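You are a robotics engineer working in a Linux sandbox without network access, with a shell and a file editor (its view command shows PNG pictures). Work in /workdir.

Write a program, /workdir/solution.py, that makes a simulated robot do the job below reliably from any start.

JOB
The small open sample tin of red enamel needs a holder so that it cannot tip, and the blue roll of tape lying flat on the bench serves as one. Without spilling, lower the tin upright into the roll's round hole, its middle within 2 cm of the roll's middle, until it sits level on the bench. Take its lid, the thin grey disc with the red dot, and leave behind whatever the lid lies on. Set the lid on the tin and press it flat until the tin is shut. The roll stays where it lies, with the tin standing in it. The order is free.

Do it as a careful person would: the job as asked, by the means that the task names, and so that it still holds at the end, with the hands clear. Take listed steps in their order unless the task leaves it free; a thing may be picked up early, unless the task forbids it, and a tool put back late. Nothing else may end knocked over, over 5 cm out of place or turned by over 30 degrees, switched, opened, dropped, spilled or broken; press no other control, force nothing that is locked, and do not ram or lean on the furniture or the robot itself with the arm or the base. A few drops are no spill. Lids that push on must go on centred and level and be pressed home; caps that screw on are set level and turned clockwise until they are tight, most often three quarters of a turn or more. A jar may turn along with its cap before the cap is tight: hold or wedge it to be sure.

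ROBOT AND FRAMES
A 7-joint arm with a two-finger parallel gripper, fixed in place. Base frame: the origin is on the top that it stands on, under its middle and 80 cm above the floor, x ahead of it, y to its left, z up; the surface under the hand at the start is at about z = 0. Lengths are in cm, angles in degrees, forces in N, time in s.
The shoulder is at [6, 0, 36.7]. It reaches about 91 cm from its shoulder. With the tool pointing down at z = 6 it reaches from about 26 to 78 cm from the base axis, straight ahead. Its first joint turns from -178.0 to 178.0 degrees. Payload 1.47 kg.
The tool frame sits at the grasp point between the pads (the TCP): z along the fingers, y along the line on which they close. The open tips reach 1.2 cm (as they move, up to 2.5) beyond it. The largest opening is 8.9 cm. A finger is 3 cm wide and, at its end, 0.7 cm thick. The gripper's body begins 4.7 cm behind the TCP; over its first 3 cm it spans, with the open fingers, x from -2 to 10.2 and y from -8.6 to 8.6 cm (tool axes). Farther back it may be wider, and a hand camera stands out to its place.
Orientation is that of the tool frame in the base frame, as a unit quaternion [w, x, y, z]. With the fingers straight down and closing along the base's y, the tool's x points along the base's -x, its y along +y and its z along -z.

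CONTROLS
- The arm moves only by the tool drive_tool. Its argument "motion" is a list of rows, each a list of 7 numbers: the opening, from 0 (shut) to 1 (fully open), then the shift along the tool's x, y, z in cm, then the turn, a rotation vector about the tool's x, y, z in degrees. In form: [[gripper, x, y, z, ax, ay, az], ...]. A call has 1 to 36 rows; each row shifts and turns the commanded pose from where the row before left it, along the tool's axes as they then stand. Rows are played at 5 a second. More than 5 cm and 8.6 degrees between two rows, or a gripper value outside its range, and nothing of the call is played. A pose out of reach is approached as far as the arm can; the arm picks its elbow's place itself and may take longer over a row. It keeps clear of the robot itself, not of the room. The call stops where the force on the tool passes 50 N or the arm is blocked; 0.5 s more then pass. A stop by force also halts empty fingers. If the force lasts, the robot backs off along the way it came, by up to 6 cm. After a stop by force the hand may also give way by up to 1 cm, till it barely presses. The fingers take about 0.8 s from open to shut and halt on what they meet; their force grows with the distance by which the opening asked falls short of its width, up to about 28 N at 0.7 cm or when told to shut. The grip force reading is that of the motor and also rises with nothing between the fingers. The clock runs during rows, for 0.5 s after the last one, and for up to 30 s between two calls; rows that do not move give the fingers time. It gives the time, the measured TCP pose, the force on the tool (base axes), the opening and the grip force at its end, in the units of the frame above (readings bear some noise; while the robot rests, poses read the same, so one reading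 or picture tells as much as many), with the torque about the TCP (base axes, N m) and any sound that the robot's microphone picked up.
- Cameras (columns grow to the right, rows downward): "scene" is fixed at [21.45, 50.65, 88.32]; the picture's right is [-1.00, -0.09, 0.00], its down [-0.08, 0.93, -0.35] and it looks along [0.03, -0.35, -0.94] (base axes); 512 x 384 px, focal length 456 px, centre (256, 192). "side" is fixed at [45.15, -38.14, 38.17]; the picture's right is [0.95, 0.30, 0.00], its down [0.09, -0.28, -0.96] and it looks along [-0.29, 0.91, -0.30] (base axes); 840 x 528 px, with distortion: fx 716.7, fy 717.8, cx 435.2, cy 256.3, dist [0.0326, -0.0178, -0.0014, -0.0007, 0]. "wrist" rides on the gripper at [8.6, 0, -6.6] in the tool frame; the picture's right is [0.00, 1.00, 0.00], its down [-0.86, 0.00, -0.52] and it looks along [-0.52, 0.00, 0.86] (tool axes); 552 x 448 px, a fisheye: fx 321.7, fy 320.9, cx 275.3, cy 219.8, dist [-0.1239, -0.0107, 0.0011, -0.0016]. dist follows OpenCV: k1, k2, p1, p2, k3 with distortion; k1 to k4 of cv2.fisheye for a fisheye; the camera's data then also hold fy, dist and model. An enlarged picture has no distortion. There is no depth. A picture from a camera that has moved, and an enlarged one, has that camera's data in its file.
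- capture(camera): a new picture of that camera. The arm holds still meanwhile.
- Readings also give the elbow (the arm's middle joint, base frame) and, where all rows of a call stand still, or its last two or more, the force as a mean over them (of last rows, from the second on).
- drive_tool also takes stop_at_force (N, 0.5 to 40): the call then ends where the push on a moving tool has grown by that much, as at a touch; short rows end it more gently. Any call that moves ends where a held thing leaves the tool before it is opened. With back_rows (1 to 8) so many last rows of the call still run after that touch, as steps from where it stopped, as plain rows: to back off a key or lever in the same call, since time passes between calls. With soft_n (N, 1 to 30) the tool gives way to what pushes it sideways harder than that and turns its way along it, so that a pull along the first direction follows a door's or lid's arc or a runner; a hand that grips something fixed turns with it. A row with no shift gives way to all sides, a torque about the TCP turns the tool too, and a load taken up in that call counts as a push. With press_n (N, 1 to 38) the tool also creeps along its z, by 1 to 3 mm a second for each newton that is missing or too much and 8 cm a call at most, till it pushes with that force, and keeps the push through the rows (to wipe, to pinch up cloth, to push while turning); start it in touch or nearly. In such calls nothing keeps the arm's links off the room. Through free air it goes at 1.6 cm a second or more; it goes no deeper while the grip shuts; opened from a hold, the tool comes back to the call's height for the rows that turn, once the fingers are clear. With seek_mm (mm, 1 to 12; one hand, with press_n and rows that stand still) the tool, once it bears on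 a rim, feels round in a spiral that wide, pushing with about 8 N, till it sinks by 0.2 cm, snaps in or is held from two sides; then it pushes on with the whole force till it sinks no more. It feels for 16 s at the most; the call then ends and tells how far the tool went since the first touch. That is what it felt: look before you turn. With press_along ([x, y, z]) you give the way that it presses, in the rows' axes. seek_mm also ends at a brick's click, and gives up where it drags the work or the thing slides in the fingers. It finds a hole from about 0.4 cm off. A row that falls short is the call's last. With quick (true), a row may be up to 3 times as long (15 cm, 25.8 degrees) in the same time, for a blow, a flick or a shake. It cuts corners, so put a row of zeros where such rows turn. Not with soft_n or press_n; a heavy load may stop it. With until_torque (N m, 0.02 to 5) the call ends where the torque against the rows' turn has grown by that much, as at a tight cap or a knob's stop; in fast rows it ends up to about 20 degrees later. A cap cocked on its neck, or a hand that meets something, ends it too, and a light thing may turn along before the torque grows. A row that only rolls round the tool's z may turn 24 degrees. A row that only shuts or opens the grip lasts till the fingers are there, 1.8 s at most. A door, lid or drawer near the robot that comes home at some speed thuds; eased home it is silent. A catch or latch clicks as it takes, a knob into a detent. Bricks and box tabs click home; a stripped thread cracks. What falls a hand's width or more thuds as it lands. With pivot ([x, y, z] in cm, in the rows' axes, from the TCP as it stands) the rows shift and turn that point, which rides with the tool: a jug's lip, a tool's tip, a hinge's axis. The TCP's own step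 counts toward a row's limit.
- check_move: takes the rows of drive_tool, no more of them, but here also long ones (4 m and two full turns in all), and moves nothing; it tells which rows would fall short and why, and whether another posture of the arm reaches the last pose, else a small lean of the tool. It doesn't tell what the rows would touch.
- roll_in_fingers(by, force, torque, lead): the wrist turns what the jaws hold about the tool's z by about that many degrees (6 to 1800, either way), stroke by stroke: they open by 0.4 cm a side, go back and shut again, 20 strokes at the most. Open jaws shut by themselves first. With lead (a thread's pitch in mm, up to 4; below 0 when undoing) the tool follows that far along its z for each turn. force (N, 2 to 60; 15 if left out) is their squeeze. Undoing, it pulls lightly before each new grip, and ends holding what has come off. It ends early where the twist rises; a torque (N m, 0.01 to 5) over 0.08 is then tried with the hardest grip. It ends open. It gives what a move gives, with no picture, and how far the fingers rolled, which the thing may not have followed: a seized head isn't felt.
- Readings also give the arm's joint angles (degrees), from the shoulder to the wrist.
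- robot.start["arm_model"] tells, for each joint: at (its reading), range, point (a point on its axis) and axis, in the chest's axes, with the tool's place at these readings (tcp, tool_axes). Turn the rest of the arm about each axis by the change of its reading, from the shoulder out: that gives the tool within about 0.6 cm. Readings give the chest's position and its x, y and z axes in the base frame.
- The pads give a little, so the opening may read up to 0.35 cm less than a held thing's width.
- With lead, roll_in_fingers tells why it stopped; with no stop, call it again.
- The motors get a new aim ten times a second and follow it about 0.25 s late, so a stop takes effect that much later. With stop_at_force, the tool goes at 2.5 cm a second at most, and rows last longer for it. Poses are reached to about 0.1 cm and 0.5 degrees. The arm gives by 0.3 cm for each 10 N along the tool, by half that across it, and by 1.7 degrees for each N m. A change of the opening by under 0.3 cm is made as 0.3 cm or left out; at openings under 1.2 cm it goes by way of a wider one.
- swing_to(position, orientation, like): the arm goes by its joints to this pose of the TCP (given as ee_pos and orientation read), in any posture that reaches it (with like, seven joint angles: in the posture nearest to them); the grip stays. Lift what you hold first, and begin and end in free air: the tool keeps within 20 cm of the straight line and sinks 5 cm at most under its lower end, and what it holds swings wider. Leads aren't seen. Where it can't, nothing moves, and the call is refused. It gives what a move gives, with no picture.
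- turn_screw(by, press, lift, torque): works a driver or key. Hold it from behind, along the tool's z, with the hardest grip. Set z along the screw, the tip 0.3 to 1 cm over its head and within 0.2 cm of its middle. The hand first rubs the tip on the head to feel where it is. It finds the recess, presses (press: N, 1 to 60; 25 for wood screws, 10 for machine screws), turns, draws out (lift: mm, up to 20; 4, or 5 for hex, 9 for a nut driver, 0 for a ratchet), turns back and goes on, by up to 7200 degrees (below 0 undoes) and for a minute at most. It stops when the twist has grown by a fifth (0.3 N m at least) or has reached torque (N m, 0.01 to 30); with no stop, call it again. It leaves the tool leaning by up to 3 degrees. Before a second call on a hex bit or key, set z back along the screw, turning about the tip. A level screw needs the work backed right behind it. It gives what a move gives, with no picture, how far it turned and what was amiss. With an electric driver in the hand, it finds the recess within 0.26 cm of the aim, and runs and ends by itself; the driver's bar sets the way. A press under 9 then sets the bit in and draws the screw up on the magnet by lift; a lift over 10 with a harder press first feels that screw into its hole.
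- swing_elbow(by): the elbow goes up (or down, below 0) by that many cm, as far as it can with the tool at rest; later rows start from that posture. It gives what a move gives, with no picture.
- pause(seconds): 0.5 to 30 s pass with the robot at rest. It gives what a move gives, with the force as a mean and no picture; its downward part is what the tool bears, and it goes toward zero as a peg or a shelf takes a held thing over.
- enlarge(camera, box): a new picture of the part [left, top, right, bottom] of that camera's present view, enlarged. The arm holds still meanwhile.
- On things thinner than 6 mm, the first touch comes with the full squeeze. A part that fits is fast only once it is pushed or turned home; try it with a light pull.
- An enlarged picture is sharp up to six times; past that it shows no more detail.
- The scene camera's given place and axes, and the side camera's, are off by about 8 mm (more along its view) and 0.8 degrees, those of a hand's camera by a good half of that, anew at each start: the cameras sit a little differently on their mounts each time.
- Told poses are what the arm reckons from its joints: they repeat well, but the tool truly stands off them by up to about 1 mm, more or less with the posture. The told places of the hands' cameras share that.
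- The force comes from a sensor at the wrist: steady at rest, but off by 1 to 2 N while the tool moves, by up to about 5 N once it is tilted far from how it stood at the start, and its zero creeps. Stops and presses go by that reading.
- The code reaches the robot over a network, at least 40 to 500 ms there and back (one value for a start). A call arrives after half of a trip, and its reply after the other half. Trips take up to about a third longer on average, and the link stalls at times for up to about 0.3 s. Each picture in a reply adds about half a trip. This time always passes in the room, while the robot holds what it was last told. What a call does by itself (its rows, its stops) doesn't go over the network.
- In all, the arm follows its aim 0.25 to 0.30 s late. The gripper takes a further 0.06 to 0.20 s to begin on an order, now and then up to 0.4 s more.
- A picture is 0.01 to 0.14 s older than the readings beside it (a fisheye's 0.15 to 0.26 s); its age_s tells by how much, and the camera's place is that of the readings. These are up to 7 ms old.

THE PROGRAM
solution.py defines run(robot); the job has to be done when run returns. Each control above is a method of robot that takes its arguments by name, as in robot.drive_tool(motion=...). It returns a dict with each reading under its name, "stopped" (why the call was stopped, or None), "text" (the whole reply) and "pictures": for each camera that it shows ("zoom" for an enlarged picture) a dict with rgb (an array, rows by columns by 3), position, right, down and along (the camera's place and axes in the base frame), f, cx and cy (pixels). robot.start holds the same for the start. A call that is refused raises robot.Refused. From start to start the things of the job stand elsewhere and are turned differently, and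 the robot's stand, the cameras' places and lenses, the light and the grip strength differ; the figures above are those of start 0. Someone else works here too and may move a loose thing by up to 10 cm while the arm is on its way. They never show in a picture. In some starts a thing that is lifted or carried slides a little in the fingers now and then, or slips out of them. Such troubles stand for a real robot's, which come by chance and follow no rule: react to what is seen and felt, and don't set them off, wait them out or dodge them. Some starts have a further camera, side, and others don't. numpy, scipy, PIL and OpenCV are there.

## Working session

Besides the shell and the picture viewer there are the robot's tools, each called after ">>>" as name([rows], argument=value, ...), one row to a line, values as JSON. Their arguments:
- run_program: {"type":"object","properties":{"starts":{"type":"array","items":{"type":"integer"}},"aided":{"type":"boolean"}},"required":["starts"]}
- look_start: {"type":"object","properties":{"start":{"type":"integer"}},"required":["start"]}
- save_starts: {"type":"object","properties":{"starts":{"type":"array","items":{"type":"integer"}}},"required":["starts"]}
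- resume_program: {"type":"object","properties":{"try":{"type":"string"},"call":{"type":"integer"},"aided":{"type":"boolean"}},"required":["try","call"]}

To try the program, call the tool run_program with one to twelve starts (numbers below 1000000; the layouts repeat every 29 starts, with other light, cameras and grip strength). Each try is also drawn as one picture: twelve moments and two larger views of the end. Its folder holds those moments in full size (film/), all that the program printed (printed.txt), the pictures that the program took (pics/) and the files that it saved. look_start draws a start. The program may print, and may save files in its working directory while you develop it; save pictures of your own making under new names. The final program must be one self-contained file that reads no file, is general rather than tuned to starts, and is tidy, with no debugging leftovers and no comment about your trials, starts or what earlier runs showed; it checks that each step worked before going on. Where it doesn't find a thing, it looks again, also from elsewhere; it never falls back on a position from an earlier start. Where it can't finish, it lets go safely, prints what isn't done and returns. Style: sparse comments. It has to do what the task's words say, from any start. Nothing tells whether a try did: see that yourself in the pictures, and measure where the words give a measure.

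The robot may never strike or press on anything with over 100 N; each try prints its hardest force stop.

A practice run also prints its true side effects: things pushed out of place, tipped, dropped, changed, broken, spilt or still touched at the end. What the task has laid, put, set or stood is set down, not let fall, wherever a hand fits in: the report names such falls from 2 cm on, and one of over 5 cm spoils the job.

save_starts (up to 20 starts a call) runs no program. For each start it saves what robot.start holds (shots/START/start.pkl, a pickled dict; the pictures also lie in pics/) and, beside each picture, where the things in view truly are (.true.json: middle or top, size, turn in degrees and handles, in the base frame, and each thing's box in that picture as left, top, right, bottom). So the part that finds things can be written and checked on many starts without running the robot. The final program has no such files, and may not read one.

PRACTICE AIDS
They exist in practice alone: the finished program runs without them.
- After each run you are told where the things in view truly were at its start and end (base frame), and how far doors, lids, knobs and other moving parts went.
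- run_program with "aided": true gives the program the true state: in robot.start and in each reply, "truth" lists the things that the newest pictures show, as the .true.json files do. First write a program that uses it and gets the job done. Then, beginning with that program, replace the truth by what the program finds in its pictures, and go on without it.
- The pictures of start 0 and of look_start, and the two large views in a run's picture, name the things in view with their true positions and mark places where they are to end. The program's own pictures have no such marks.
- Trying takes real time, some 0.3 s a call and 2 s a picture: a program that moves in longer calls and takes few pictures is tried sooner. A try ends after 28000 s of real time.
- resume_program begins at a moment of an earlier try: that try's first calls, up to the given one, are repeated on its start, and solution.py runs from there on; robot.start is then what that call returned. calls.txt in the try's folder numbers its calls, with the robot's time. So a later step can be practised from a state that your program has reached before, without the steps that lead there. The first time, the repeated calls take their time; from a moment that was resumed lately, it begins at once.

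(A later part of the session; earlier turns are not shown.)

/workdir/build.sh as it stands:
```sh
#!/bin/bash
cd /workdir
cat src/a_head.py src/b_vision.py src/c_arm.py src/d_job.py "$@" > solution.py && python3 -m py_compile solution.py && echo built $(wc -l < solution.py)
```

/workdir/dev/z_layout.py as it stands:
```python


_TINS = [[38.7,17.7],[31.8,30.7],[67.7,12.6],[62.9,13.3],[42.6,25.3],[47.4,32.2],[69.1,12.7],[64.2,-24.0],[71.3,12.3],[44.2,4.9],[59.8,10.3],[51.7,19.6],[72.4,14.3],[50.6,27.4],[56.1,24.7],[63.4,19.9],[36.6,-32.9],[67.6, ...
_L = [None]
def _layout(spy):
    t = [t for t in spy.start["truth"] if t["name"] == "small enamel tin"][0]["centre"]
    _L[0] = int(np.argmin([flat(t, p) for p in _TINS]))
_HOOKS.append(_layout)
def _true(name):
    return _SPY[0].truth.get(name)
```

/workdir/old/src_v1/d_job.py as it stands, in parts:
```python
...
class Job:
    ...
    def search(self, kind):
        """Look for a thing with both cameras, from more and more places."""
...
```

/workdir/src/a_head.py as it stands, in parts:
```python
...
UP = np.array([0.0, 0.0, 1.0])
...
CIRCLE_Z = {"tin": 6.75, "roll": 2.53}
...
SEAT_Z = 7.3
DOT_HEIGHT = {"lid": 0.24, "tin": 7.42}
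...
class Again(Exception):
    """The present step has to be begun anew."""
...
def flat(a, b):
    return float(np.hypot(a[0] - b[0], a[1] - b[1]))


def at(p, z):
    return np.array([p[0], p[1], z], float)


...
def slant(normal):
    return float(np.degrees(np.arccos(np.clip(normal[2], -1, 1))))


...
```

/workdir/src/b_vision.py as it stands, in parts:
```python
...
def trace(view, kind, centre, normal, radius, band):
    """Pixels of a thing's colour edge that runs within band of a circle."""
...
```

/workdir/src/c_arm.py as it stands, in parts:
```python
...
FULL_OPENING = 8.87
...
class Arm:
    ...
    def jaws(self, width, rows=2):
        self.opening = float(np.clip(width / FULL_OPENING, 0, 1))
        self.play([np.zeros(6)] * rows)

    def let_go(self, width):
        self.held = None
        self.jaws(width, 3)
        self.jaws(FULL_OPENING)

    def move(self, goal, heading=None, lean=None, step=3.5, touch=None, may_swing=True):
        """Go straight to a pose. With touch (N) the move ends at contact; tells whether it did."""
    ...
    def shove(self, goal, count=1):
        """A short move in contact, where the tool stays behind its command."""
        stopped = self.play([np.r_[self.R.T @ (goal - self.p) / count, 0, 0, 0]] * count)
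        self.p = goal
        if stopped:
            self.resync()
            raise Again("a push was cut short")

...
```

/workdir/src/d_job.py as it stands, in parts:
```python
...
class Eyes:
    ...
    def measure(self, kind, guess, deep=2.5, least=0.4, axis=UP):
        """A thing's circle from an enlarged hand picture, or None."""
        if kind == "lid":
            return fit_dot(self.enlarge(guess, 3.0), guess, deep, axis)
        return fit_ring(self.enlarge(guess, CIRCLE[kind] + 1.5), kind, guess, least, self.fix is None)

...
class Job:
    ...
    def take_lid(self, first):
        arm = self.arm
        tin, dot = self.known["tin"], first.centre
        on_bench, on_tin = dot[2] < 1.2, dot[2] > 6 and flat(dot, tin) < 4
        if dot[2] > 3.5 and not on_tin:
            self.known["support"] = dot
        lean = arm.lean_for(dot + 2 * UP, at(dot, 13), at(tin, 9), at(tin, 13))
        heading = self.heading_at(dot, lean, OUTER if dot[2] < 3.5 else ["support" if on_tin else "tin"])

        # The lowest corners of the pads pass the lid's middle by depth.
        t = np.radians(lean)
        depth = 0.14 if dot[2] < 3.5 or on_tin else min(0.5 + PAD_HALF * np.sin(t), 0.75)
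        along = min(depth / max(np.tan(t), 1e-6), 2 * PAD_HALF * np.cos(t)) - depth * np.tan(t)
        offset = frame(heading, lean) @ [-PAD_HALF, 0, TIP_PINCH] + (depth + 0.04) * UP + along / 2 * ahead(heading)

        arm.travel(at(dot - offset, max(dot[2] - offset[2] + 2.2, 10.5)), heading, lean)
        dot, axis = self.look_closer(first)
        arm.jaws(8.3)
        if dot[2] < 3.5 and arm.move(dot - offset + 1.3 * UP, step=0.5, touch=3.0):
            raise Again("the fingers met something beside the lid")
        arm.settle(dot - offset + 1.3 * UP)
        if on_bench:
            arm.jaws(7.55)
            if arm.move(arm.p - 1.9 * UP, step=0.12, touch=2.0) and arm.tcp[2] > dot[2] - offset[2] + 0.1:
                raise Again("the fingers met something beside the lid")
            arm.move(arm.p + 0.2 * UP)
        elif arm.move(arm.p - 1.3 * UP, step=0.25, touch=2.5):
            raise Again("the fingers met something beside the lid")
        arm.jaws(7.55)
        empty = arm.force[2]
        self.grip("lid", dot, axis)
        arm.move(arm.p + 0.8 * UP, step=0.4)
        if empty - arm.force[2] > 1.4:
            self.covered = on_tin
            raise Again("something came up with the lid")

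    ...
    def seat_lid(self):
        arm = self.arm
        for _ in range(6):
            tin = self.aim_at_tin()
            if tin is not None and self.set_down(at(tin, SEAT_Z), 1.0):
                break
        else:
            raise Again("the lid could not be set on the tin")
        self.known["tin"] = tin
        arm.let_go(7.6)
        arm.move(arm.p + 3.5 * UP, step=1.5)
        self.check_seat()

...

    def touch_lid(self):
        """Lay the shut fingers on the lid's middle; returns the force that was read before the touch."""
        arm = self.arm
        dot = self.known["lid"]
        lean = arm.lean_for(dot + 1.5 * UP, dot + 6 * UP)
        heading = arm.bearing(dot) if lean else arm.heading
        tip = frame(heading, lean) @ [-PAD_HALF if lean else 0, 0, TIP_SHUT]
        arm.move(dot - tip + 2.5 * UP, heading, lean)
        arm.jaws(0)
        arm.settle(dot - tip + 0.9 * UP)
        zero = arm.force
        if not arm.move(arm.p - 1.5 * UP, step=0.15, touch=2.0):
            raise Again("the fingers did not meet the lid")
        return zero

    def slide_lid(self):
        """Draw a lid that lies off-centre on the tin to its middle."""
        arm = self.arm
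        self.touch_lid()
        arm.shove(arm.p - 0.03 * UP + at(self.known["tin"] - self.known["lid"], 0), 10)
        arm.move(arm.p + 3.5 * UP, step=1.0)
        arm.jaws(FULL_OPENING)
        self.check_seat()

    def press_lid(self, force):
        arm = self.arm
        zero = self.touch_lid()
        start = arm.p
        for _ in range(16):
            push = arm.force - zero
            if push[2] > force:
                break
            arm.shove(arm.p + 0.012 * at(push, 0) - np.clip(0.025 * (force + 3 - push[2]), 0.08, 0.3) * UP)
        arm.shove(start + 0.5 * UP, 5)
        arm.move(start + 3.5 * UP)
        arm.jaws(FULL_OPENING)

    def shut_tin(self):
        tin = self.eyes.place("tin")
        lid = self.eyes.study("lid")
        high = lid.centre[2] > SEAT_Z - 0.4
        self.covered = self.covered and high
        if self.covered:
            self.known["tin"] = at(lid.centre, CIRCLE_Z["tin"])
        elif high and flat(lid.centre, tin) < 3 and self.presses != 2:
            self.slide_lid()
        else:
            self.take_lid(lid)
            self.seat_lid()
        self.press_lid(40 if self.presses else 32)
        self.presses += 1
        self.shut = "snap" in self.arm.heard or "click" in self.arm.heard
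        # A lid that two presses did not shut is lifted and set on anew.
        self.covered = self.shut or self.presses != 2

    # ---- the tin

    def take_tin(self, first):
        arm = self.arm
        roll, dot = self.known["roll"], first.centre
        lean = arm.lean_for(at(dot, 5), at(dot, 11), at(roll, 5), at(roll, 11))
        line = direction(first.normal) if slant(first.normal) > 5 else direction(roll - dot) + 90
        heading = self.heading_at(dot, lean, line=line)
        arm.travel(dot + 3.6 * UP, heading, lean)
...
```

```bash
cd /workdir; cat runs/019_start146/printed.txt | tail -30; echo; cat runs/019_start150/printed.txt | tail -30; echo; grep -n "" runs/019_start146/trace.txt | sed -n 60,140p | cut -c1-200
```

```text
INJECT lid loose at tin 0.5 8.5 lies ([31.4, 31.0, 7.3], 0) tin ([31.8, 30.7, 3.6], 0) roll ([50.7, 34.0, 1.3], 0)
Beginning the step again: the lid slipped out of the fingers.
Beginning the step again: the lid was not gripped.
Beginning the step again: the lid was not gripped.
Beginning the step again: the lid was not gripped.
   # 147 jaws<grip<take_lid 201.8 stopped in row 3: the held thing left the tool; the commanded pose is  {}
Beginning the step again: the lid was not gripped.
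Beginning the step again: the lid was not gripped.
Giving up: the lid was not gripped.
Not done: the lid was not heard to snap shut.
Not done: the tin was not seen standing in the roll.

INJECT lid loose at tin 2.5 9.3 lies ([44.9, 33.3, 7.3], 0) tin ([47.4, 32.2, 3.6], 0) roll ([31.9, 24.3, 1.3], 0)
Beginning the step again: the lid slipped out of the fingers.
Beginning the step again: the lid does not lie squarely on the tin.
Beginning the step again: the lid does not lie squarely on the tin.
Beginning the step again: the lid does not lie squarely on the tin.
Beginning the step again: the lid does not lie squarely on the tin.
Beginning the step again: the lid does not lie squarely on the tin.
Giving up: the lid does not lie squarely on the tin.
Not done: the lid was not heard to snap shut.
Not done: the tin was not seen standing in the roll.

60:      TRUE lid ([31.4, 31.0, 8.7], 1)
61:37 seat_lid 59.9 [31.5, 31.05, 10.13] F [0.3, 0.2, -0.1] w 7.36 0.0   | [-0.02, 0.04, 0.0] [38.8, 15.1, 10.7, 143.2, -7.0, 21.9, 5.7]
62:      TRUE lid ([31.4, 31.0, 7.3], 0)
63:38 seat_lid capture {'camera': 'wrist'}
64:39 seat_lid capture {'camera': 'scene'}
65:40 seat_lid 61.9 [31.5, 31.05, 10.13] F [-0.1, 0.2, 0.2] w 6.63 0.0   | [-0.01, -0.02, 0.0] [38.8, 15.1, 10.7, 143.2, -7.0, 21.9, 5.7]
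66:41 jaws<let_go<let_go_safely 63.6 [31.5, 31.05, 10.13] F [0.0, 0.2, 0.0] w 8.03 0.1   | [-0.01, 0.0, 0.01] [38.8, 15.1, 10.7, 143.2, -7.0, 21.9, 5.7]
67:42 jaws<let_go<let_go_safely 64.8 [31.5, 31.05, 10.12] F [-0.1, 0.0, 0.0] w 8.84 0.0   | [0.02, -0.01, 0.0] [38.8, 15.1, 10.7, 143.2, -7.0, 21.9, 5.7]
68:43 move<rise<let_go_safely 66.3 [31.51, 31.05, 12.97] F [-0.1, 0.2, 0.2] w 8.84 0.1   | [-0.02, -0.01, 0.0] [37.7, 10.0, 12.3, 143.4, -4.3, 26.8, 3.7]
69:44 move<rise<travel<study 67.8 [31.51, 31.02, 18.43] F [0.1, 0.1, -0.1] w 8.84 0.1   | [-0.01, 0.01, 0.0] [37.0, 1.2, 13.6, 142.0, -0.5, 36.8, 0.9]
70:45 move<travel<study 69.3 [28.88, 27.92, 18.42] F [0.4, 0.5, 0.3] w 8.84 0.0   | [-0.06, 0.05, 0.01] [37.2, -6.1, 13.7, 150.2, 2.5, 35.8, -1.7]
71:46 capture<follow<study capture {'camera': 'wrist'}
72:   >> follow lid True 
73:47 enlarge<measure<study enlarge {'camera': 'wrist', 'box': [220, 86, 317, 183]}
74:   >> measure lid C([31.46 31.08  7.46] n[0.011 0.002] 180) 
75:48 move<touch_lid<slide_lid 72.0 [31.44, 31.08, 12.4] F [0.2, 0.2, 0.0] w 8.84 0.0   | [-0.03, 0.02, 0.0] [37.2, 11.1, 12.9, 143.3, -5.6, 26.1, 4.3]
76:49 jaws<touch_lid<slide_lid 74.0 [31.44, 31.08, 12.4] F [0.3, 0.2, 0.2] w 0.0 18.7   | [-0.02, 0.04, 0.0] [37.2, 11.1, 12.9, 143.3, -5.6, 26.1, 4.3]
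77:50 move<settle<touch_lid<slide_lid 75.5 [31.41, 31.11, 10.76] F [0.1, 0.4, 0.0] w 0.0 18.6   | [-0.05, 0.01, 0.0] [37.7, 14.0, 12.0, 143.2, -7.3, 23.3, 5.6]
78:51 move<touch_lid<slide_lid 77.9 [31.47, 31.11, 9.88] F [0.1, 0.2, 0.7] w 0.0 17.0 stopped in row 9: the force on the tool changed by  | [-0.01, 0.0, 0.0] [38.1, 15.7, 11.5, 143.0, -8.3, 21.8, 6.3]
79:52 shove<slide_lid 80.6 [31.79, 30.82, 9.88] F [0.0, 0.2, 0.2] w 0.0 17.7   | [-0.03, -0.03, 0.0] [37.5, 15.7, 11.4, 143.0, -8.2, 21.8, 5.7]
80:      TRUE lid ([31.5, 30.9, 7.3], 0)
81:53 move<slide_lid 83.1 [31.85, 30.74, 13.36] F [0.2, 0.2, -0.1] w 0.0 18.8   | [-0.03, 0.02, 0.0] [36.1, 9.4, 13.4, 143.2, -4.6, 27.8, 2.9]
82:54 jaws<slide_lid 84.9 [31.84, 30.74, 13.35] F [0.4, 0.3, -0.1] w 8.89 0.1   | [-0.04, 0.05, 0.0] [36.1, 9.4, 13.4, 143.2, -4.6, 27.7, 2.9]
83:55 enlarge<measure<check_seat<slide_lid enlarge {'camera': 'wrist', 'box': [211, 177, 328, 294]}
84:   >> measure lid C([31.58 31.02  7.39] n[0.012 0.009] 180) 
85:56 move<touch_lid<press_lid 86.4 [31.54, 31.05, 12.33] F [0.3, 0.1, 0.0] w 8.89 0.1   | [-0.01, 0.02, 0.0] [36.7, 11.3, 13.1, 143.2, -5.8, 26.0, 4.3]
86:57 jaws<touch_lid<press_lid 88.5 [31.54, 31.04, 12.32] F [0.2, 0.3, 0.0] w 0.0 16.6   | [-0.04, 0.01, 0.0] [36.7, 11.3, 13.1, 143.2, -5.8, 26.0, 4.3]
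87:58 move<settle<touch_lid<press_lid 90.0 [31.62, 31.01, 10.79] F [0.0, 0.4, 0.3] w 0.0 16.4   | [-0.05, -0.01, 0.0] [37.1, 14.1, 12.3, 143.1, -7.5, 23.4, 5.4]
88:59 move<touch_lid<press_lid 92.2 [31.61, 31.01, 9.88] F [0.0, 0.5, 0.6] w 0.0 17.1 stopped in row 8: the force on the tool changed by  | [-0.03, -0.01, 0.0] [37.5, 15.8, 11.7, 142.9, -8.5, 21.9, 6.
89:60 shove<press_lid 93.0 [31.63, 31.01, 9.86] F [-1.7, -1.6, 7.4] w 0.0 17.1   | [-0.1, 0.03, 0.0] [37.6, 15.8, 11.7, 142.9, -8.6, 21.9, 6.3]
90:      TRUE lid ([31.6, 30.9, 7.3], 0)
91:61 shove<press_lid 93.9 [31.64, 31.04, 9.84] F [-1.8, -3.2, 14.0] w 0.0 17.1   | [-0.09, 0.05, 0.0] [37.7, 15.9, 11.6, 142.9, -8.8, 21.7, 6.5]
92:      TRUE lid ([31.6, 31.0, 7.3], 1)
93:62 shove<press_lid 94.8 [31.66, 31.09, 9.81] F [-2.6, -3.5, 18.5] w 0.0 16.6   | [-0.16, 0.08, 0.0] [37.6, 15.9, 11.6, 142.9, -8.8, 21.5, 6.5]
94:63 shove<press_lid 95.7 [31.71, 31.12, 9.78] F [-3.7, -4.5, 24.9] w 0.0 17.0   | [-0.12, 0.07, -0.01] [37.7, 16.0, 11.5, 143.0, -9.0, 21.1, 6.5]
95:      TRUE small enamel tin ([31.8, 30.7, 3.5], 0)
96:      TRUE lid ([31.7, 31.0, 7.2], 2)
97:64 shove<press_lid 96.5 [31.74, 31.15, 9.77] F [-4.9, -5.6, 31.8] w 0.0 17.3   | [-0.12, 0.16, 0.0] [37.6, 16.0, 11.5, 143.0, -9.0, 21.0, 6.5]
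98:      TRUE small enamel tin ([31.9, 30.7, 3.5], 0)
99:      TRUE lid ([31.7, 31.1, 7.2], 2)
100:65 shove<press_lid 97.4 [31.73, 31.18, 9.77] F [-4.6, -3.8, 30.7] w 0.0 17.3   | [-0.1, 0.13, -0.01] [37.6, 16.0, 11.6, 143.1, -9.0, 20.8, 6.5]
101:66 shove<press_lid 98.3 [31.72, 31.19, 9.77] F [-3.0, -3.8, 32.4] w 0.0 17.4   | [-0.11, 0.1, 0.0] [37.7, 16.0, 11.5, 143.2, -9.2, 20.6, 6.7]
102:67 shove<press_lid 100.0 [31.61, 31.05, 10.39] F [0.1, 0.3, -0.2] w 0.0 16.5   | [-0.03, 0.01, 0.0] [37.1, 14.8, 12.2, 142.9, -8.0, 22.8, 5.9]
103:      TRUE small enamel tin ([31.8, 30.7, 3.6], 0)
104:      TRUE lid ([31.5, 31.0, 7.3], 0)
105:68 move<press_lid 101.2 [31.6, 31.05, 13.33] F [0.3, 0.6, -0.2] w 0.0 17.2   | [-0.08, 0.03, 0.01] [36.0, 9.6, 14.0, 143.1, -5.0, 27.8, 3.7]
106:69 jaws<press_lid 103.3 [31.6, 31.05, 13.41] F [0.1, 0.5, 0.0] w 8.89 0.0   | [-0.07, -0.01, 0.0] [35.9, 9.5, 14.0, 143.0, -4.9, 27.9, 3.6]
107:70 move<rise<travel<study 104.8 [31.6, 31.06, 18.37] F [0.2, 0.4, 0.0] w 8.89 0.0   | [-0.05, 0.01, 0.0] [35.2, 1.4, 15.3, 141.9, -0.6, 36.8, 0.5]
108:71 move<travel<study 106.2 [29.05, 27.99, 18.37] F [0.1, 0.3, 0.1] w 8.89 0.1   | [-0.03, 0.01, 0.01] [35.4, -5.7, 15.4, 149.9, 2.6, 35.7, -1.9]
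109:72 capture<follow<study capture {'camera': 'wrist'}
110:   >> follow lid True 
111:73 enlarge<measure<study enlarge {'camera': 'wrist', 'box': [220, 88, 317, 186]}
112:   >> measure lid C([31.55 31.04  7.47] n[0.01  0.002] 180) 
113:74 move<touch_lid<press_lid 109.0 [31.57, 31.06, 12.45] F [0.0, 0.5, 0.3] w 8.89 0.1   | [-0.08, 0.0, 0.01] [35.4, 11.2, 14.3, 143.1, -6.2, 26.3, 4.6]
114:75 jaws<touch_lid<press_lid 111.0 [31.57, 31.05, 12.45] F [0.0, 0.4, 0.3] w 0.0 18.5   | [-0.05, 0.0, 0.01] [35.4, 11.2, 14.3, 143.1, -6.2, 26.2, 4.6]
115:76 move<settle<touch_lid<press_lid 112.5 [31.54, 31.05, 10.8] F [0.1, 0.2, 0.1] w 0.0 18.6   | [-0.02, 0.02, 0.0] [36.0, 14.1, 13.4, 143.1, -8.1, 23.4, 6.0]
116:77 move<touch_lid<press_lid 114.8 [31.57, 31.07, 9.88] F [0.0, 0.2, 0.7] w 0.0 17.1 stopped in row 8: the force on the tool changed by  | [-0.04, 0.0, 0.01] [36.5, 15.8, 12.7, 142.9, -9.2, 22.0, 6
117:78 shove<press_lid 115.7 [31.58, 31.08, 9.86] F [-1.4, -1.7, 7.5] w 0.0 17.1   | [-0.11, 0.05, 0.01] [36.5, 15.9, 12.7, 142.8, -9.3, 21.9, 6.9]
118:      TRUE lid ([31.6, 31.0, 7.3], 0)
119:79 shove<press_lid 116.6 [31.61, 31.1, 9.84] F [-2.9, -2.9, 14.4] w 0.0 16.5   | [-0.11, 0.09, 0.0] [36.5, 16.0, 12.7, 142.8, -9.4, 21.7, 7.0]
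120:      TRUE lid ([31.6, 31.0, 7.3], 1)
121:80 shove<press_lid 117.5 [31.65, 31.14, 9.8] F [-2.9, -4.9, 20.9] w 0.0 17.1   | [-0.14, 0.1, 0.04] [36.5, 16.1, 12.6, 142.9, -9.6, 21.4, 7.1]
122:      TRUE lid ([31.6, 31.1, 7.2], 2)
123:81 shove<press_lid 118.3 [31.66, 31.17, 9.79] F [-3.4, -4.8, 24.9] w 0.0 16.9   | [-0.13, 0.14, 0.01] [36.6, 16.1, 12.5, 142.9, -9.7, 21.2, 7.2]
124:      TRUE small enamel tin ([31.9, 30.7, 3.5], 0)
125:      TRUE lid ([31.7, 31.1, 7.2], 2)
126:82 shove<press_lid 119.2 [31.67, 31.22, 9.78] F [-4.9, -5.6, 31.8] w 0.0 17.2   | [-0.16, 0.15, 0.0] [36.6, 16.1, 12.5, 143.0, -9.7, 21.0, 7.3]
127:83 shove<press_lid 120.1 [31.68, 31.24, 9.77] F [-6.0, -6.6, 38.4] w 0.0 17.2   | [-0.18, 0.23, -0.01] [36.6, 16.2, 12.6, 143.0, -9.8, 20.9, 7.3]
128:84 shove<press_lid 120.9 [31.68, 31.25, 9.77] F [-6.2, -5.7, 40.5] w 0.0 16.9   | [-0.19, 0.21, 0.0] [36.5, 16.2, 12.6, 143.1, -9.8, 20.7, 7.3]
129:      TRUE lid ([31.7, 31.2, 7.2], 2)
130:85 shove<press_lid 122.6 [31.59, 31.08, 10.39] F [0.1, 0.6, 0.1] w 0.0 18.8   | [-0.07, -0.01, 0.01] [36.1, 14.9, 13.2, 142.9, -8.7, 22.8, 6.5]
131:      TRUE small enamel tin ([31.9, 30.7, 3.6], 0)
132:      TRUE lid ([31.6, 31.1, 7.3], 0)
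133:86 move<press_lid 123.9 [31.61, 31.04, 13.36] F [0.2, 0.5, 0.2] w 0.0 18.6   | [-0.06, 0.03, 0.01] [34.7, 9.7, 15.2, 143.0, -5.4, 27.8, 4.0]
134:87 jaws<press_lid 126.0 [31.61, 31.05, 13.37] F [0.1, 0.4, 0.0] w 8.84 0.0   | [-0.04, 0.02, 0.01] [34.7, 9.7, 15.1, 143.0, -5.4, 27.8, 4.0]
135:88 move<rise<travel<study 127.4 [31.61, 31.04, 18.45] F [0.0, 0.5, 0.0] w 8.84 0.0   | [-0.07, -0.01, 0.0] [33.9, 1.3, 16.5, 141.8, -0.6, 36.9, 0.5]
136:89 move<travel<study 128.9 [29.07, 28.0, 18.47] F [0.3, 0.6, -0.1] w 8.84 0.0   | [-0.07, 0.04, 0.0] [34.2, -5.9, 16.6, 149.8, 2.9, 35.9, -2.1]
137:90 capture<follow<study capture {'camera': 'wrist'}
138:   >> follow lid True 
139:91 enlarge<measure<study enlarge {'camera': 'wrist', 'box': [223, 86, 320, 183]}
140:   >> measure lid C([31.62 31.13  7.46] n[0.012 0.002] 180) 
```

```bash
cd /workdir; python3 - <<'E'
import json,glob
rows=[]
for d in sorted(glob.glob('shots/*'),key=lambda x:int(x.split('/')[-1]))[:29]:
    f=glob.glob(d+'/pics/*scene*.true.json')
    t=json.load(open(f[0]))
    t=t if isinstance(t,list) else t.get('things',t)
    if d.endswith('/0'): print(json.dumps(t)[:2500])
    print(d,[(x['name'],x.get('centre') or x.get('top'),x.get('size')) for x in t if x['name'] in('lid',)])
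E
```

```text
[{"name": "small enamel tin", "centre": [38.7, 17.7, 3.6], "size": [7.2, 7.2, 7.1], "yaw": 118.0, "tilt": 0, "foot_top_z": [0.0, 7.2], "box": [162, 153, 204, 200]}, {"name": "paint bench", "centre": [28.3, -14.1, -40.0], "size": [200.0, 110.0, 80.0], "yaw": 135.0, "tilt": 0, "foot_top_z": [-80.0, 0.0], "box": [0, 0, 512, 384]}, {"name": "lid", "centre": [22.6, 48.1, 6.4], "size": [7.1, 7.1, 0.4], "yaw": 135.0, "tilt": 0, "foot_top_z": [6.2, 6.6], "box": [230, 319, 272, 362]}, {"name": "dial", "centre": [22.6, 48.1, 4.8], "moves": "turns", "axis": [0.0, 0.0, -1.0], "pivot": [22.6, 48.1, 3.9], "now": 0.0, "shut_open": [0.0, 355.0]}, {"name": "kitchen timer", "centre": [22.6, 48.1, 1.7], "size": [6.2, 6.2, 3.4], "yaw": 135.0, "tilt": 0, "foot_top_z": [0.0, 3.5]}, {"name": "bare batten", "centre": [-8.6, 47.9, 0.9], "size": [30.0, 6.4, 1.8], "yaw": -137.0, "tilt": 0, "foot_top_z": [0.0, 1.8], "box": [362, 346, 461, 384]}, {"name": "pencilled batten", "centre": [-14.3, 55.0, 0.9], "size": [28.0, 6.4, 1.8], "yaw": -133.0, "tilt": 0, "foot_top_z": [0.0, 1.8], "box": [442, 342, 512, 384]}]
shots/0 [('lid', [22.6, 48.1, 6.4], [7.1, 7.1, 0.4])]
shots/1 [('lid', [22.6, 48.1, 6.4], [7.1, 7.1, 0.4])]
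shots/2 []
shots/3 [('lid', [22.6, 48.1, 6.4], [7.1, 7.1, 0.4])]
shots/4 [('lid', [22.6, 48.1, 6.4], [7.1, 7.1, 0.4])]
shots/5 [('lid', [22.6, 41.0, 6.4], [7.1, 7.1, 0.4])]
shots/6 [('lid', [22.6, 48.1, 6.4], [7.1, 7.1, 0.4])]
shots/7 []
shots/8 [('lid', [22.6, 48.1, 6.4], [7.1, 7.1, 0.4])]
shots/9 [('lid', [19.1, 44.5, 6.4], [7.1, 7.1, 0.4])]
shots/10 [('lid', [26.2, 44.5, 6.4], [7.1, 7.1, 0.4])]
shots/11 [('lid', [22.6, 48.1, 6.4], [7.1, 7.1, 0.4])]
shots/12 [('lid', [22.6, 48.1, 6.4], [7.1, 7.1, 0.4])]
shots/13 [('lid', [22.6, 48.1, 6.4], [7.1, 7.1, 0.4])]
shots/14 [('lid', [26.2, 44.5, 6.4], [7.1, 7.1, 0.4])]
shots/15 [('lid', [22.6, 48.1, 6.4], [7.1, 7.1, 0.4])]
shots/16 []
shots/17 [('lid', [26.2, 44.5, 6.4], [7.1, 7.1, 0.4])]
shots/18 [('lid', [22.6, 48.1, 6.4], [7.1, 7.1, 0.4])]
shots/19 []
shots/20 []
shots/21 [('lid', [22.6, 48.1, 6.4], [7.1, 7.1, 0.4])]
shots/22 []
shots/23 [('lid', [22.6, 48.1, 6.4], [7.1, 7.1, 0.4])]
shots/24 []
shots/25 [('lid', [26.2, 44.5, 6.4], [7.1, 7.1, 0.4])]
shots/26 []
shots/27 []
shots/28 []
```

```bash
cd /workdir; python3 - <<'E'
import re
p='src/d_job.py'; s=open(p).read()
def rep(a,b):
    global s
    assert s.count(a)==1,(s.count(a),a)
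    s=s.replace(a,b)
rep('''        on_bench, on_tin = dot[2] < 1.2, dot[2] > 6 and flat(dot, tin) < 4
        if dot[2] > 3.5 and not on_tin:
            self.known["support"] = dot
''','''        on_bench, low = dot[2] < 1.2, dot[2] < 3.5
        if not low:
            self.known["support"] = dot
''')
rep('''OUTER if dot[2] < 3.5 else ["support" if on_tin else "tin"])''','''OUTER if low else ["tin"])''')
rep('''depth = 0.14 if dot[2] < 3.5 or on_tin else min''','''depth = 0.14 if low else min''')
rep('''        if dot[2] < 3.5 and arm.move(dot - offset + 1.3''','''        if low and arm.move(dot - offset + 1.3''')
rep('''            self.covered = on_tin
''','')
a=s.index('        self.known["tin"] = tin\n        arm.let_go(7.6)'); b=s.index('    def touch_lid')
s=s[:a]+'''        self.known["tin"], self.known["lid"] = tin, at(tin, SEAT_Z + DOT_HEIGHT["lid"])
        arm.let_go(7.6)
        arm.move(arm.p + 3.5 * UP, step=1.5)

'''+s[b:]
a=s.index('    def slide_lid'); b=s.index('    def press_lid')
s=s[:a]+'''    def centre_lid(self, within):
        """Check how the lid lies on the tin; if it is off-centre, draw it to the middle under a light finger."""
        arm, tin = self.arm, self.known["tin"]
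        for _ in range(6):
            dot = self.eyes.measure("lid", self.known["lid"])
            if not dot or flat(dot.centre, tin) > 3.5 or slant(dot.normal) > 5:
                break
            self.known["lid"], self.covered = dot.centre, True
            if flat(dot.centre, tin) < within:
                return
            self.touch_lid()
            arm.shove(arm.p - 0.1 * UP)
            arm.shove(arm.p + at(tin - dot.centre, 0), 10)
            arm.move(arm.p + 3.5 * UP, step=1.0)
            arm.jaws(FULL_OPENING)
            self.known["lid"], within = (dot.centre + at(tin, dot.centre[2])) / 2, 0.18
        raise Again("the lid does not lie squarely on the tin")

'''+s[b:]
a=s.index('        high = lid.centre[2]'); b=s.index('    # ---- the tin')
s=s[:a]+'''        if lid.centre[2] > SEAT_Z - 0.4 and (self.covered or flat(lid.centre, tin) < 3.5):
            if flat(lid.centre, tin) > 3.5:
                self.known["tin"] = at(lid.centre, CIRCLE_Z["tin"])
            self.centre_lid(0.18)
        else:
            self.covered = False
            self.take_lid(lid)
            self.seat_lid()
            self.centre_lid(0.35)
        self.press_lid(40 if self.presses else 32)
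        self.presses += 1
        self.shut = "snap" in self.arm.heard or "click" in self.arm.heard

'''+s[b:]
open(p,'w').write(s)
E
./build.sh dev/z_debug.py dev/z_layout.py dev/inj_lid.py; python3 - <<'E'
import glob,re,numpy as np,ast
# distribution of the measured seat offset in normal runs
o=[]
for f in glob.glob('runs/0*_start*/trace.txt'):
    L=open(f).read().split('\n'); tin=None
    for i,l in enumerate(L):
        if '>> aim_at_tin [' in l: tin=np.array(re.findall(r'-?\d+\.\d*',l)[:2],float)
        if 'enlarge' in l and re.search(r'measure<(check_seat<)?seat_lid',l) and tin is not None and 'C(' in L[i+1]:
            d=np.array(re.findall(r'-?\d+\.\d*',L[i+1])[:2],float); o.append((np.hypot(*(d-tin)).round(2),f.split('/')[1]))
o.sort(); print(len(o)); print(o[-15:]); print(np.percentile([x[0] for x in o],[50,90,99]))
E
```

```text
built 1063
66
[(np.float64(0.08), '016_start117'), (np.float64(0.08), '016_start132'), (np.float64(0.08), '017_start126'), (np.float64(0.09), '012_start85'), (np.float64(0.09), '013_start88'), (np.float64(0.09), '015_start91'), (np.float64(0.09), '016_start138'), (np.float64(0.09), '017_start118'), (np.float64(0.09), '018_start150'), (np.float64(0.09), '019_start148'), (np.float64(0.1), '018_start145'), (np.float64(0.11), '012_start82'), (np.float64(0.11), '014_start96'), (np.float64(0.13), '013_start96'), (np.float64(0.17), '016_start125')]
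[0.05  0.09  0.144]
```

```bash
cd /workdir; sed -i 's/self.centre_lid(0.35)/self.centre_lid(0.25)/' src/d_job.py; ./build.sh dev/z_debug.py dev/z_layout.py dev/inj_lid.py
```

```text
built 1063
```

>>> run_program(starts=[145,146,150,151,152,155], aided=true)

```text
start 145: the program ran to its end; ended at 339 s after 255 calls; force stops 0; side effects: none; picture: runs/020_start145/film.png
truly, at the start (base frame, cm): small enamel tin middle [38.7, 17.7, 3.6], turned 118.0 degrees; paint bench middle [28.3, -14.1, -40.0], turned 135.0 degrees; lid middle [22.6, 48.1, 6.4], turned 135.0 degrees; dial middle [22.6, 48.1, 4.8], turned to 0.0 degrees (shut 0.0, open 355.0); kitchen timer middle [22.6, 48.1, 1.7], turned 135.0 degrees; masking tape middle [42.6, 35.8, 1.3], turned 135.0 degrees
truly, at the end (base frame, cm): small enamel tin middle [42.7, 35.9, 3.6], turned 122.0 degrees; paint bench middle [28.3, -14.1, -40.0], turned 135.0 degrees; lid middle [42.3, 35.9, 7.3], turned 67.0 degrees; masking tape middle [42.6, 35.8, 1.3], turned 135.0 degrees; dial middle [22.6, 48.1, 4.8], turned to 0.0 degrees (shut 0.0, open 355.0); kitchen timer middle [22.6, 48.1, 1.7], turned 135.0 degrees
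truly, parts that move: dial turns from 0 (shut) to 355 (open) degrees: 0 at the start, 0 to 0 on the way, 0 at the end
   # 31 move<hold_at<aim_at_tin<seat_lid 51.0 stopped in row 14: the held thing left the tool; the commanded pose is {}
Beginning the step again: the lid slipped out of the fingers.
   # 52 move<rise<hold_at<aim_at_tin<seat_lid 81.2 stopped in row 11: the held thing left the tool; the commanded pose is {}
Beginning the step again: the lid slipped out of the fingers.
INJECT lid loose at tin 1.5 9.3 lies ([37.9, 19.1, 7.3], 0) tin ([38.7, 17.7, 3.6], 0) roll ([42.6, 35.8, 1.3], 0)
Beginning the step again: the lid slipped out of the fingers.
Not done: the lid was not heard to snap shut.

start 146: the program ran to its end; ended at 156 s after 103 calls; force stops 0; side effects: none; picture: runs/020_start146/film.png
truly, at the start (base frame, cm): small enamel tin middle [31.8, 30.7, 3.6], turned 33.0 degrees; paint bench middle [28.3, -14.1, -40.0], turned 135.0 degrees; masking tape middle [50.7, 34.0, 1.3], turned 135.0 degrees; lid middle [22.6, 48.1, 6.4], turned 135.0 degrees; dial middle [22.6, 48.1, 4.8], turned to 0.0 degrees (shut 0.0, open 355.0); kitchen timer middle [22.6, 48.1, 1.7], turned 135.0 degrees
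truly, at the end (base frame, cm): small enamel tin middle [50.8, 34.0, 3.6], turned 30.0 degrees; paint bench middle [28.3, -14.1, -40.0], turned 135.0 degrees; lid middle [50.8, 34.0, 7.3], turned 110.0 degrees; masking tape middle [50.7, 34.0, 1.3], turned 135.0 degrees; dial middle [22.6, 48.1, 4.8], turned to 0.0 degrees (shut 0.0, open 355.0); kitchen timer middle [22.6, 48.1, 1.7], turned 135.0 degrees
truly, parts that move: dial turns from 0 (shut) to 355 (open) degrees: 0 at the start, 0 to 0 on the way, 0 at the end
INJECT lid loose at tin 0.5 8.5 lies ([31.6, 31.1, 7.3], 0) tin ([31.8, 30.7, 3.6], 0) roll ([50.7, 34.0, 1.3], 0)
Beginning the step again: the lid slipped out of the fingers.
Done: the tin is shut and stands in the roll.

start 150: the program ran to its end; ended at 200 s after 115 calls; force stops 0; side effects: none; picture: runs/020_start150/film.png
truly, at the start (base frame, cm): small enamel tin middle [47.4, 32.2, 3.6], turned 166.0 degrees; paint bench middle [28.3, -21.2, -40.0], turned 135.0 degrees; lid middle [22.6, 41.0, 6.4], turned 135.0 degrees; dial middle [22.6, 41.0, 4.8], turned to 0.0 degrees (shut 0.0, open 355.0); kitchen timer middle [22.6, 41.0, 1.7], turned 135.0 degrees; masking tape middle [31.9, 24.3, 1.3], turned 135.0 degrees
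truly, at the end (base frame, cm): small enamel tin middle [31.9, 24.2, 3.6], turned 167.0 degrees; paint bench middle [28.3, -21.2, -40.0], turned 135.0 degrees; lid middle [31.9, 24.2, 7.3], turned 107.0 degrees; masking tape middle [31.9, 24.3, 1.3], turned 135.0 degrees; dial middle [22.6, 41.0, 4.8], turned to 0.0 degrees (shut 0.0, open 355.0); kitchen timer middle [22.6, 41.0, 1.7], turned 135.0 degrees; spray cup middle [34.5, -19.4, 6.0], turned 135.0 degrees
truly, parts that move: dial turns from 0 (shut) to 355 (open) degrees: 0 at the start, 0 to 0 on the way, 0 at the end
INJECT lid loose at tin 2.5 9.3 lies ([45.3, 32.9, 7.3], 0) tin ([47.4, 32.2, 3.6], 0) roll ([31.9, 24.3, 1.3], 0)
Beginning the step again: the lid slipped out of the fingers.
Done: the tin is shut and stands in the roll.

start 151: the program ran to its end; ended at 205 s after 116 calls; force stops 0; side effects: none; picture: runs/020_start151/film.png
truly, at the start (base frame, cm): small enamel tin middle [69.1, 12.7, 3.6], turned 30.0 degrees; paint bench middle [28.3, -14.1, -40.0], turned 135.0 degrees; spray cup middle [34.5, -12.3, 6.0], turned 135.0 degrees; water bottle cap middle [47.6, -22.2, 0.6], turned 135.0 degrees; paint can key middle [45.0, -35.7, 0.3], turned 174.0 degrees; stir stick middle [38.8, -40.8, 0.2], turned 125.0 degrees; dust sheet middle [19.4, -23.0, 0.0], its own corners [[91.6, -38.5, 0.0], [3.9, 49.1, 0.0], [-52.7, -7.4, 0.0], [35.0, -95.1, 0.0]], 100% lying open
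truly, at the end (base frame, cm): small enamel tin middle [31.6, 40.4, 3.6], turned 36.0 degrees; paint bench middle [28.3, -14.1, -40.0], turned 135.0 degrees; lid middle [31.6, 40.4, 7.3], turned 72.0 degrees; masking tape middle [31.6, 40.5, 1.3], turned 135.0 degrees; dial middle [22.6, 48.1, 4.8], turned to 0.0 degrees (shut 0.0, open 355.0); kitchen timer middle [22.6, 48.1, 1.7], turned 135.0 degrees; bare batten middle [-9.1, 47.4, 0.9], turned -137.0 degrees
truly, parts that move: dial turns from 0 (shut) to 355 (open) degrees: 0 at the start, 0 to 0 on the way, 0 at the end
INJECT lid loose at tin 0.8 9.3 lies ([68.4, 13.3, 7.3], 0) tin ([69.1, 12.7, 3.6], 0) roll ([31.6, 40.5, 1.3], 0)
Beginning the step again: the lid slipped out of the fingers.
Done: the tin is shut and stands in the roll.

start 152: the program ran to its end; ended at 166 s after 113 calls; force stops 0; side effects: none; picture: runs/020_start152/film.png
truly, at the start (base frame, cm): small enamel tin middle [64.2, -24.0, 3.6], turned -101.0 degrees; paint bench middle [35.0, 15.0, -40.0], turned 0.0 degrees; spray cup middle [31.9, 9.3, 6.0], turned 0.0 degrees
truly, at the end (base frame, cm): small enamel tin middle [81.7, -14.2, 3.6], turned -89.0 degrees; paint bench middle [35.0, 15.0, -40.0], turned 0.0 degrees; lid middle [81.7, -14.2, 7.4], turned 5.0 degrees; masking tape middle [81.6, -14.2, 1.3], turned 0.0 degrees; dial middle [83.0, -25.0, 4.8], turned to 0.2 degrees (shut 0.0, open 355.0); kitchen timer middle [83.0, -25.0, 1.7], turned 0.0 degrees; bare batten middle [105.0, 1.3, 0.9], turned 88.0 degrees; pencilled batten middle [114.0, 0.3, 0.9], turned 92.0 degrees
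truly, parts that move: dial turns from 0 (shut) to 355 (open) degrees: 0 at the start, 0 to 0.2 on the way, 0.2 at the end
INJECT lid loose at tin 1.2 9.3 lies ([65.4, -23.8, 7.3], 0) tin ([64.2, -24.0, 3.6], 0) roll ([81.6, -14.2, 1.3], 0)
Beginning the step again: the lid slipped out of the fingers.
Done: the tin is shut and stands in the roll.

start 155: the program ran to its end; ended at 163 s after 110 calls; force stops 0; side effects: none; picture: runs/020_start155/film.png
truly, at the start (base frame, cm): small enamel tin middle [59.8, 10.3, 3.6], turned 77.0 degrees; paint bench middle [31.8, -17.7, -40.0], turned 135.0 degrees; lid middle [26.2, 44.5, 6.4], turned 135.0 degrees; dial middle [26.2, 44.5, 4.8], turned to 0.0 degrees (shut 0.0, open 355.0); kitchen timer middle [26.2, 44.5, 1.7], turned 135.0 degrees; masking tape middle [41.8, 17.2, 1.3], turned 135.0 degrees; bare batten middle [-5.9, 43.6, 0.9], turned -137.0 degrees
truly, at the end (base frame, cm): small enamel tin middle [41.7, 17.0, 3.6], turned 77.0 degrees; paint bench middle [31.8, -17.7, -40.0], turned 135.0 degrees; lid middle [41.7, 17.0, 7.3], turned 81.0 degrees; masking tape middle [41.8, 17.2, 1.3], turned 135.0 degrees; dial middle [26.2, 44.5, 4.8], turned to 0.0 degrees (shut 0.0, open 355.0); spray cup middle [38.0, -15.9, 6.0], turned 135.0 degrees; kitchen timer middle [26.2, 44.5, 1.7], turned 135.0 degrees
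truly, parts that move: dial turns from 0 (shut) to 355 (open) degrees: 0 at the start, 0 to 0 on the way, 0 at the end
INJECT lid loose at tin 0.3 8.3 lies ([59.5, 10.3, 7.3], 0) tin ([59.8, 10.3, 3.6], 0) roll ([41.8, 17.2, 1.3], 0)
Beginning the step again: the lid slipped out of the fingers.
Done: the tin is shut and stands in the roll.
```

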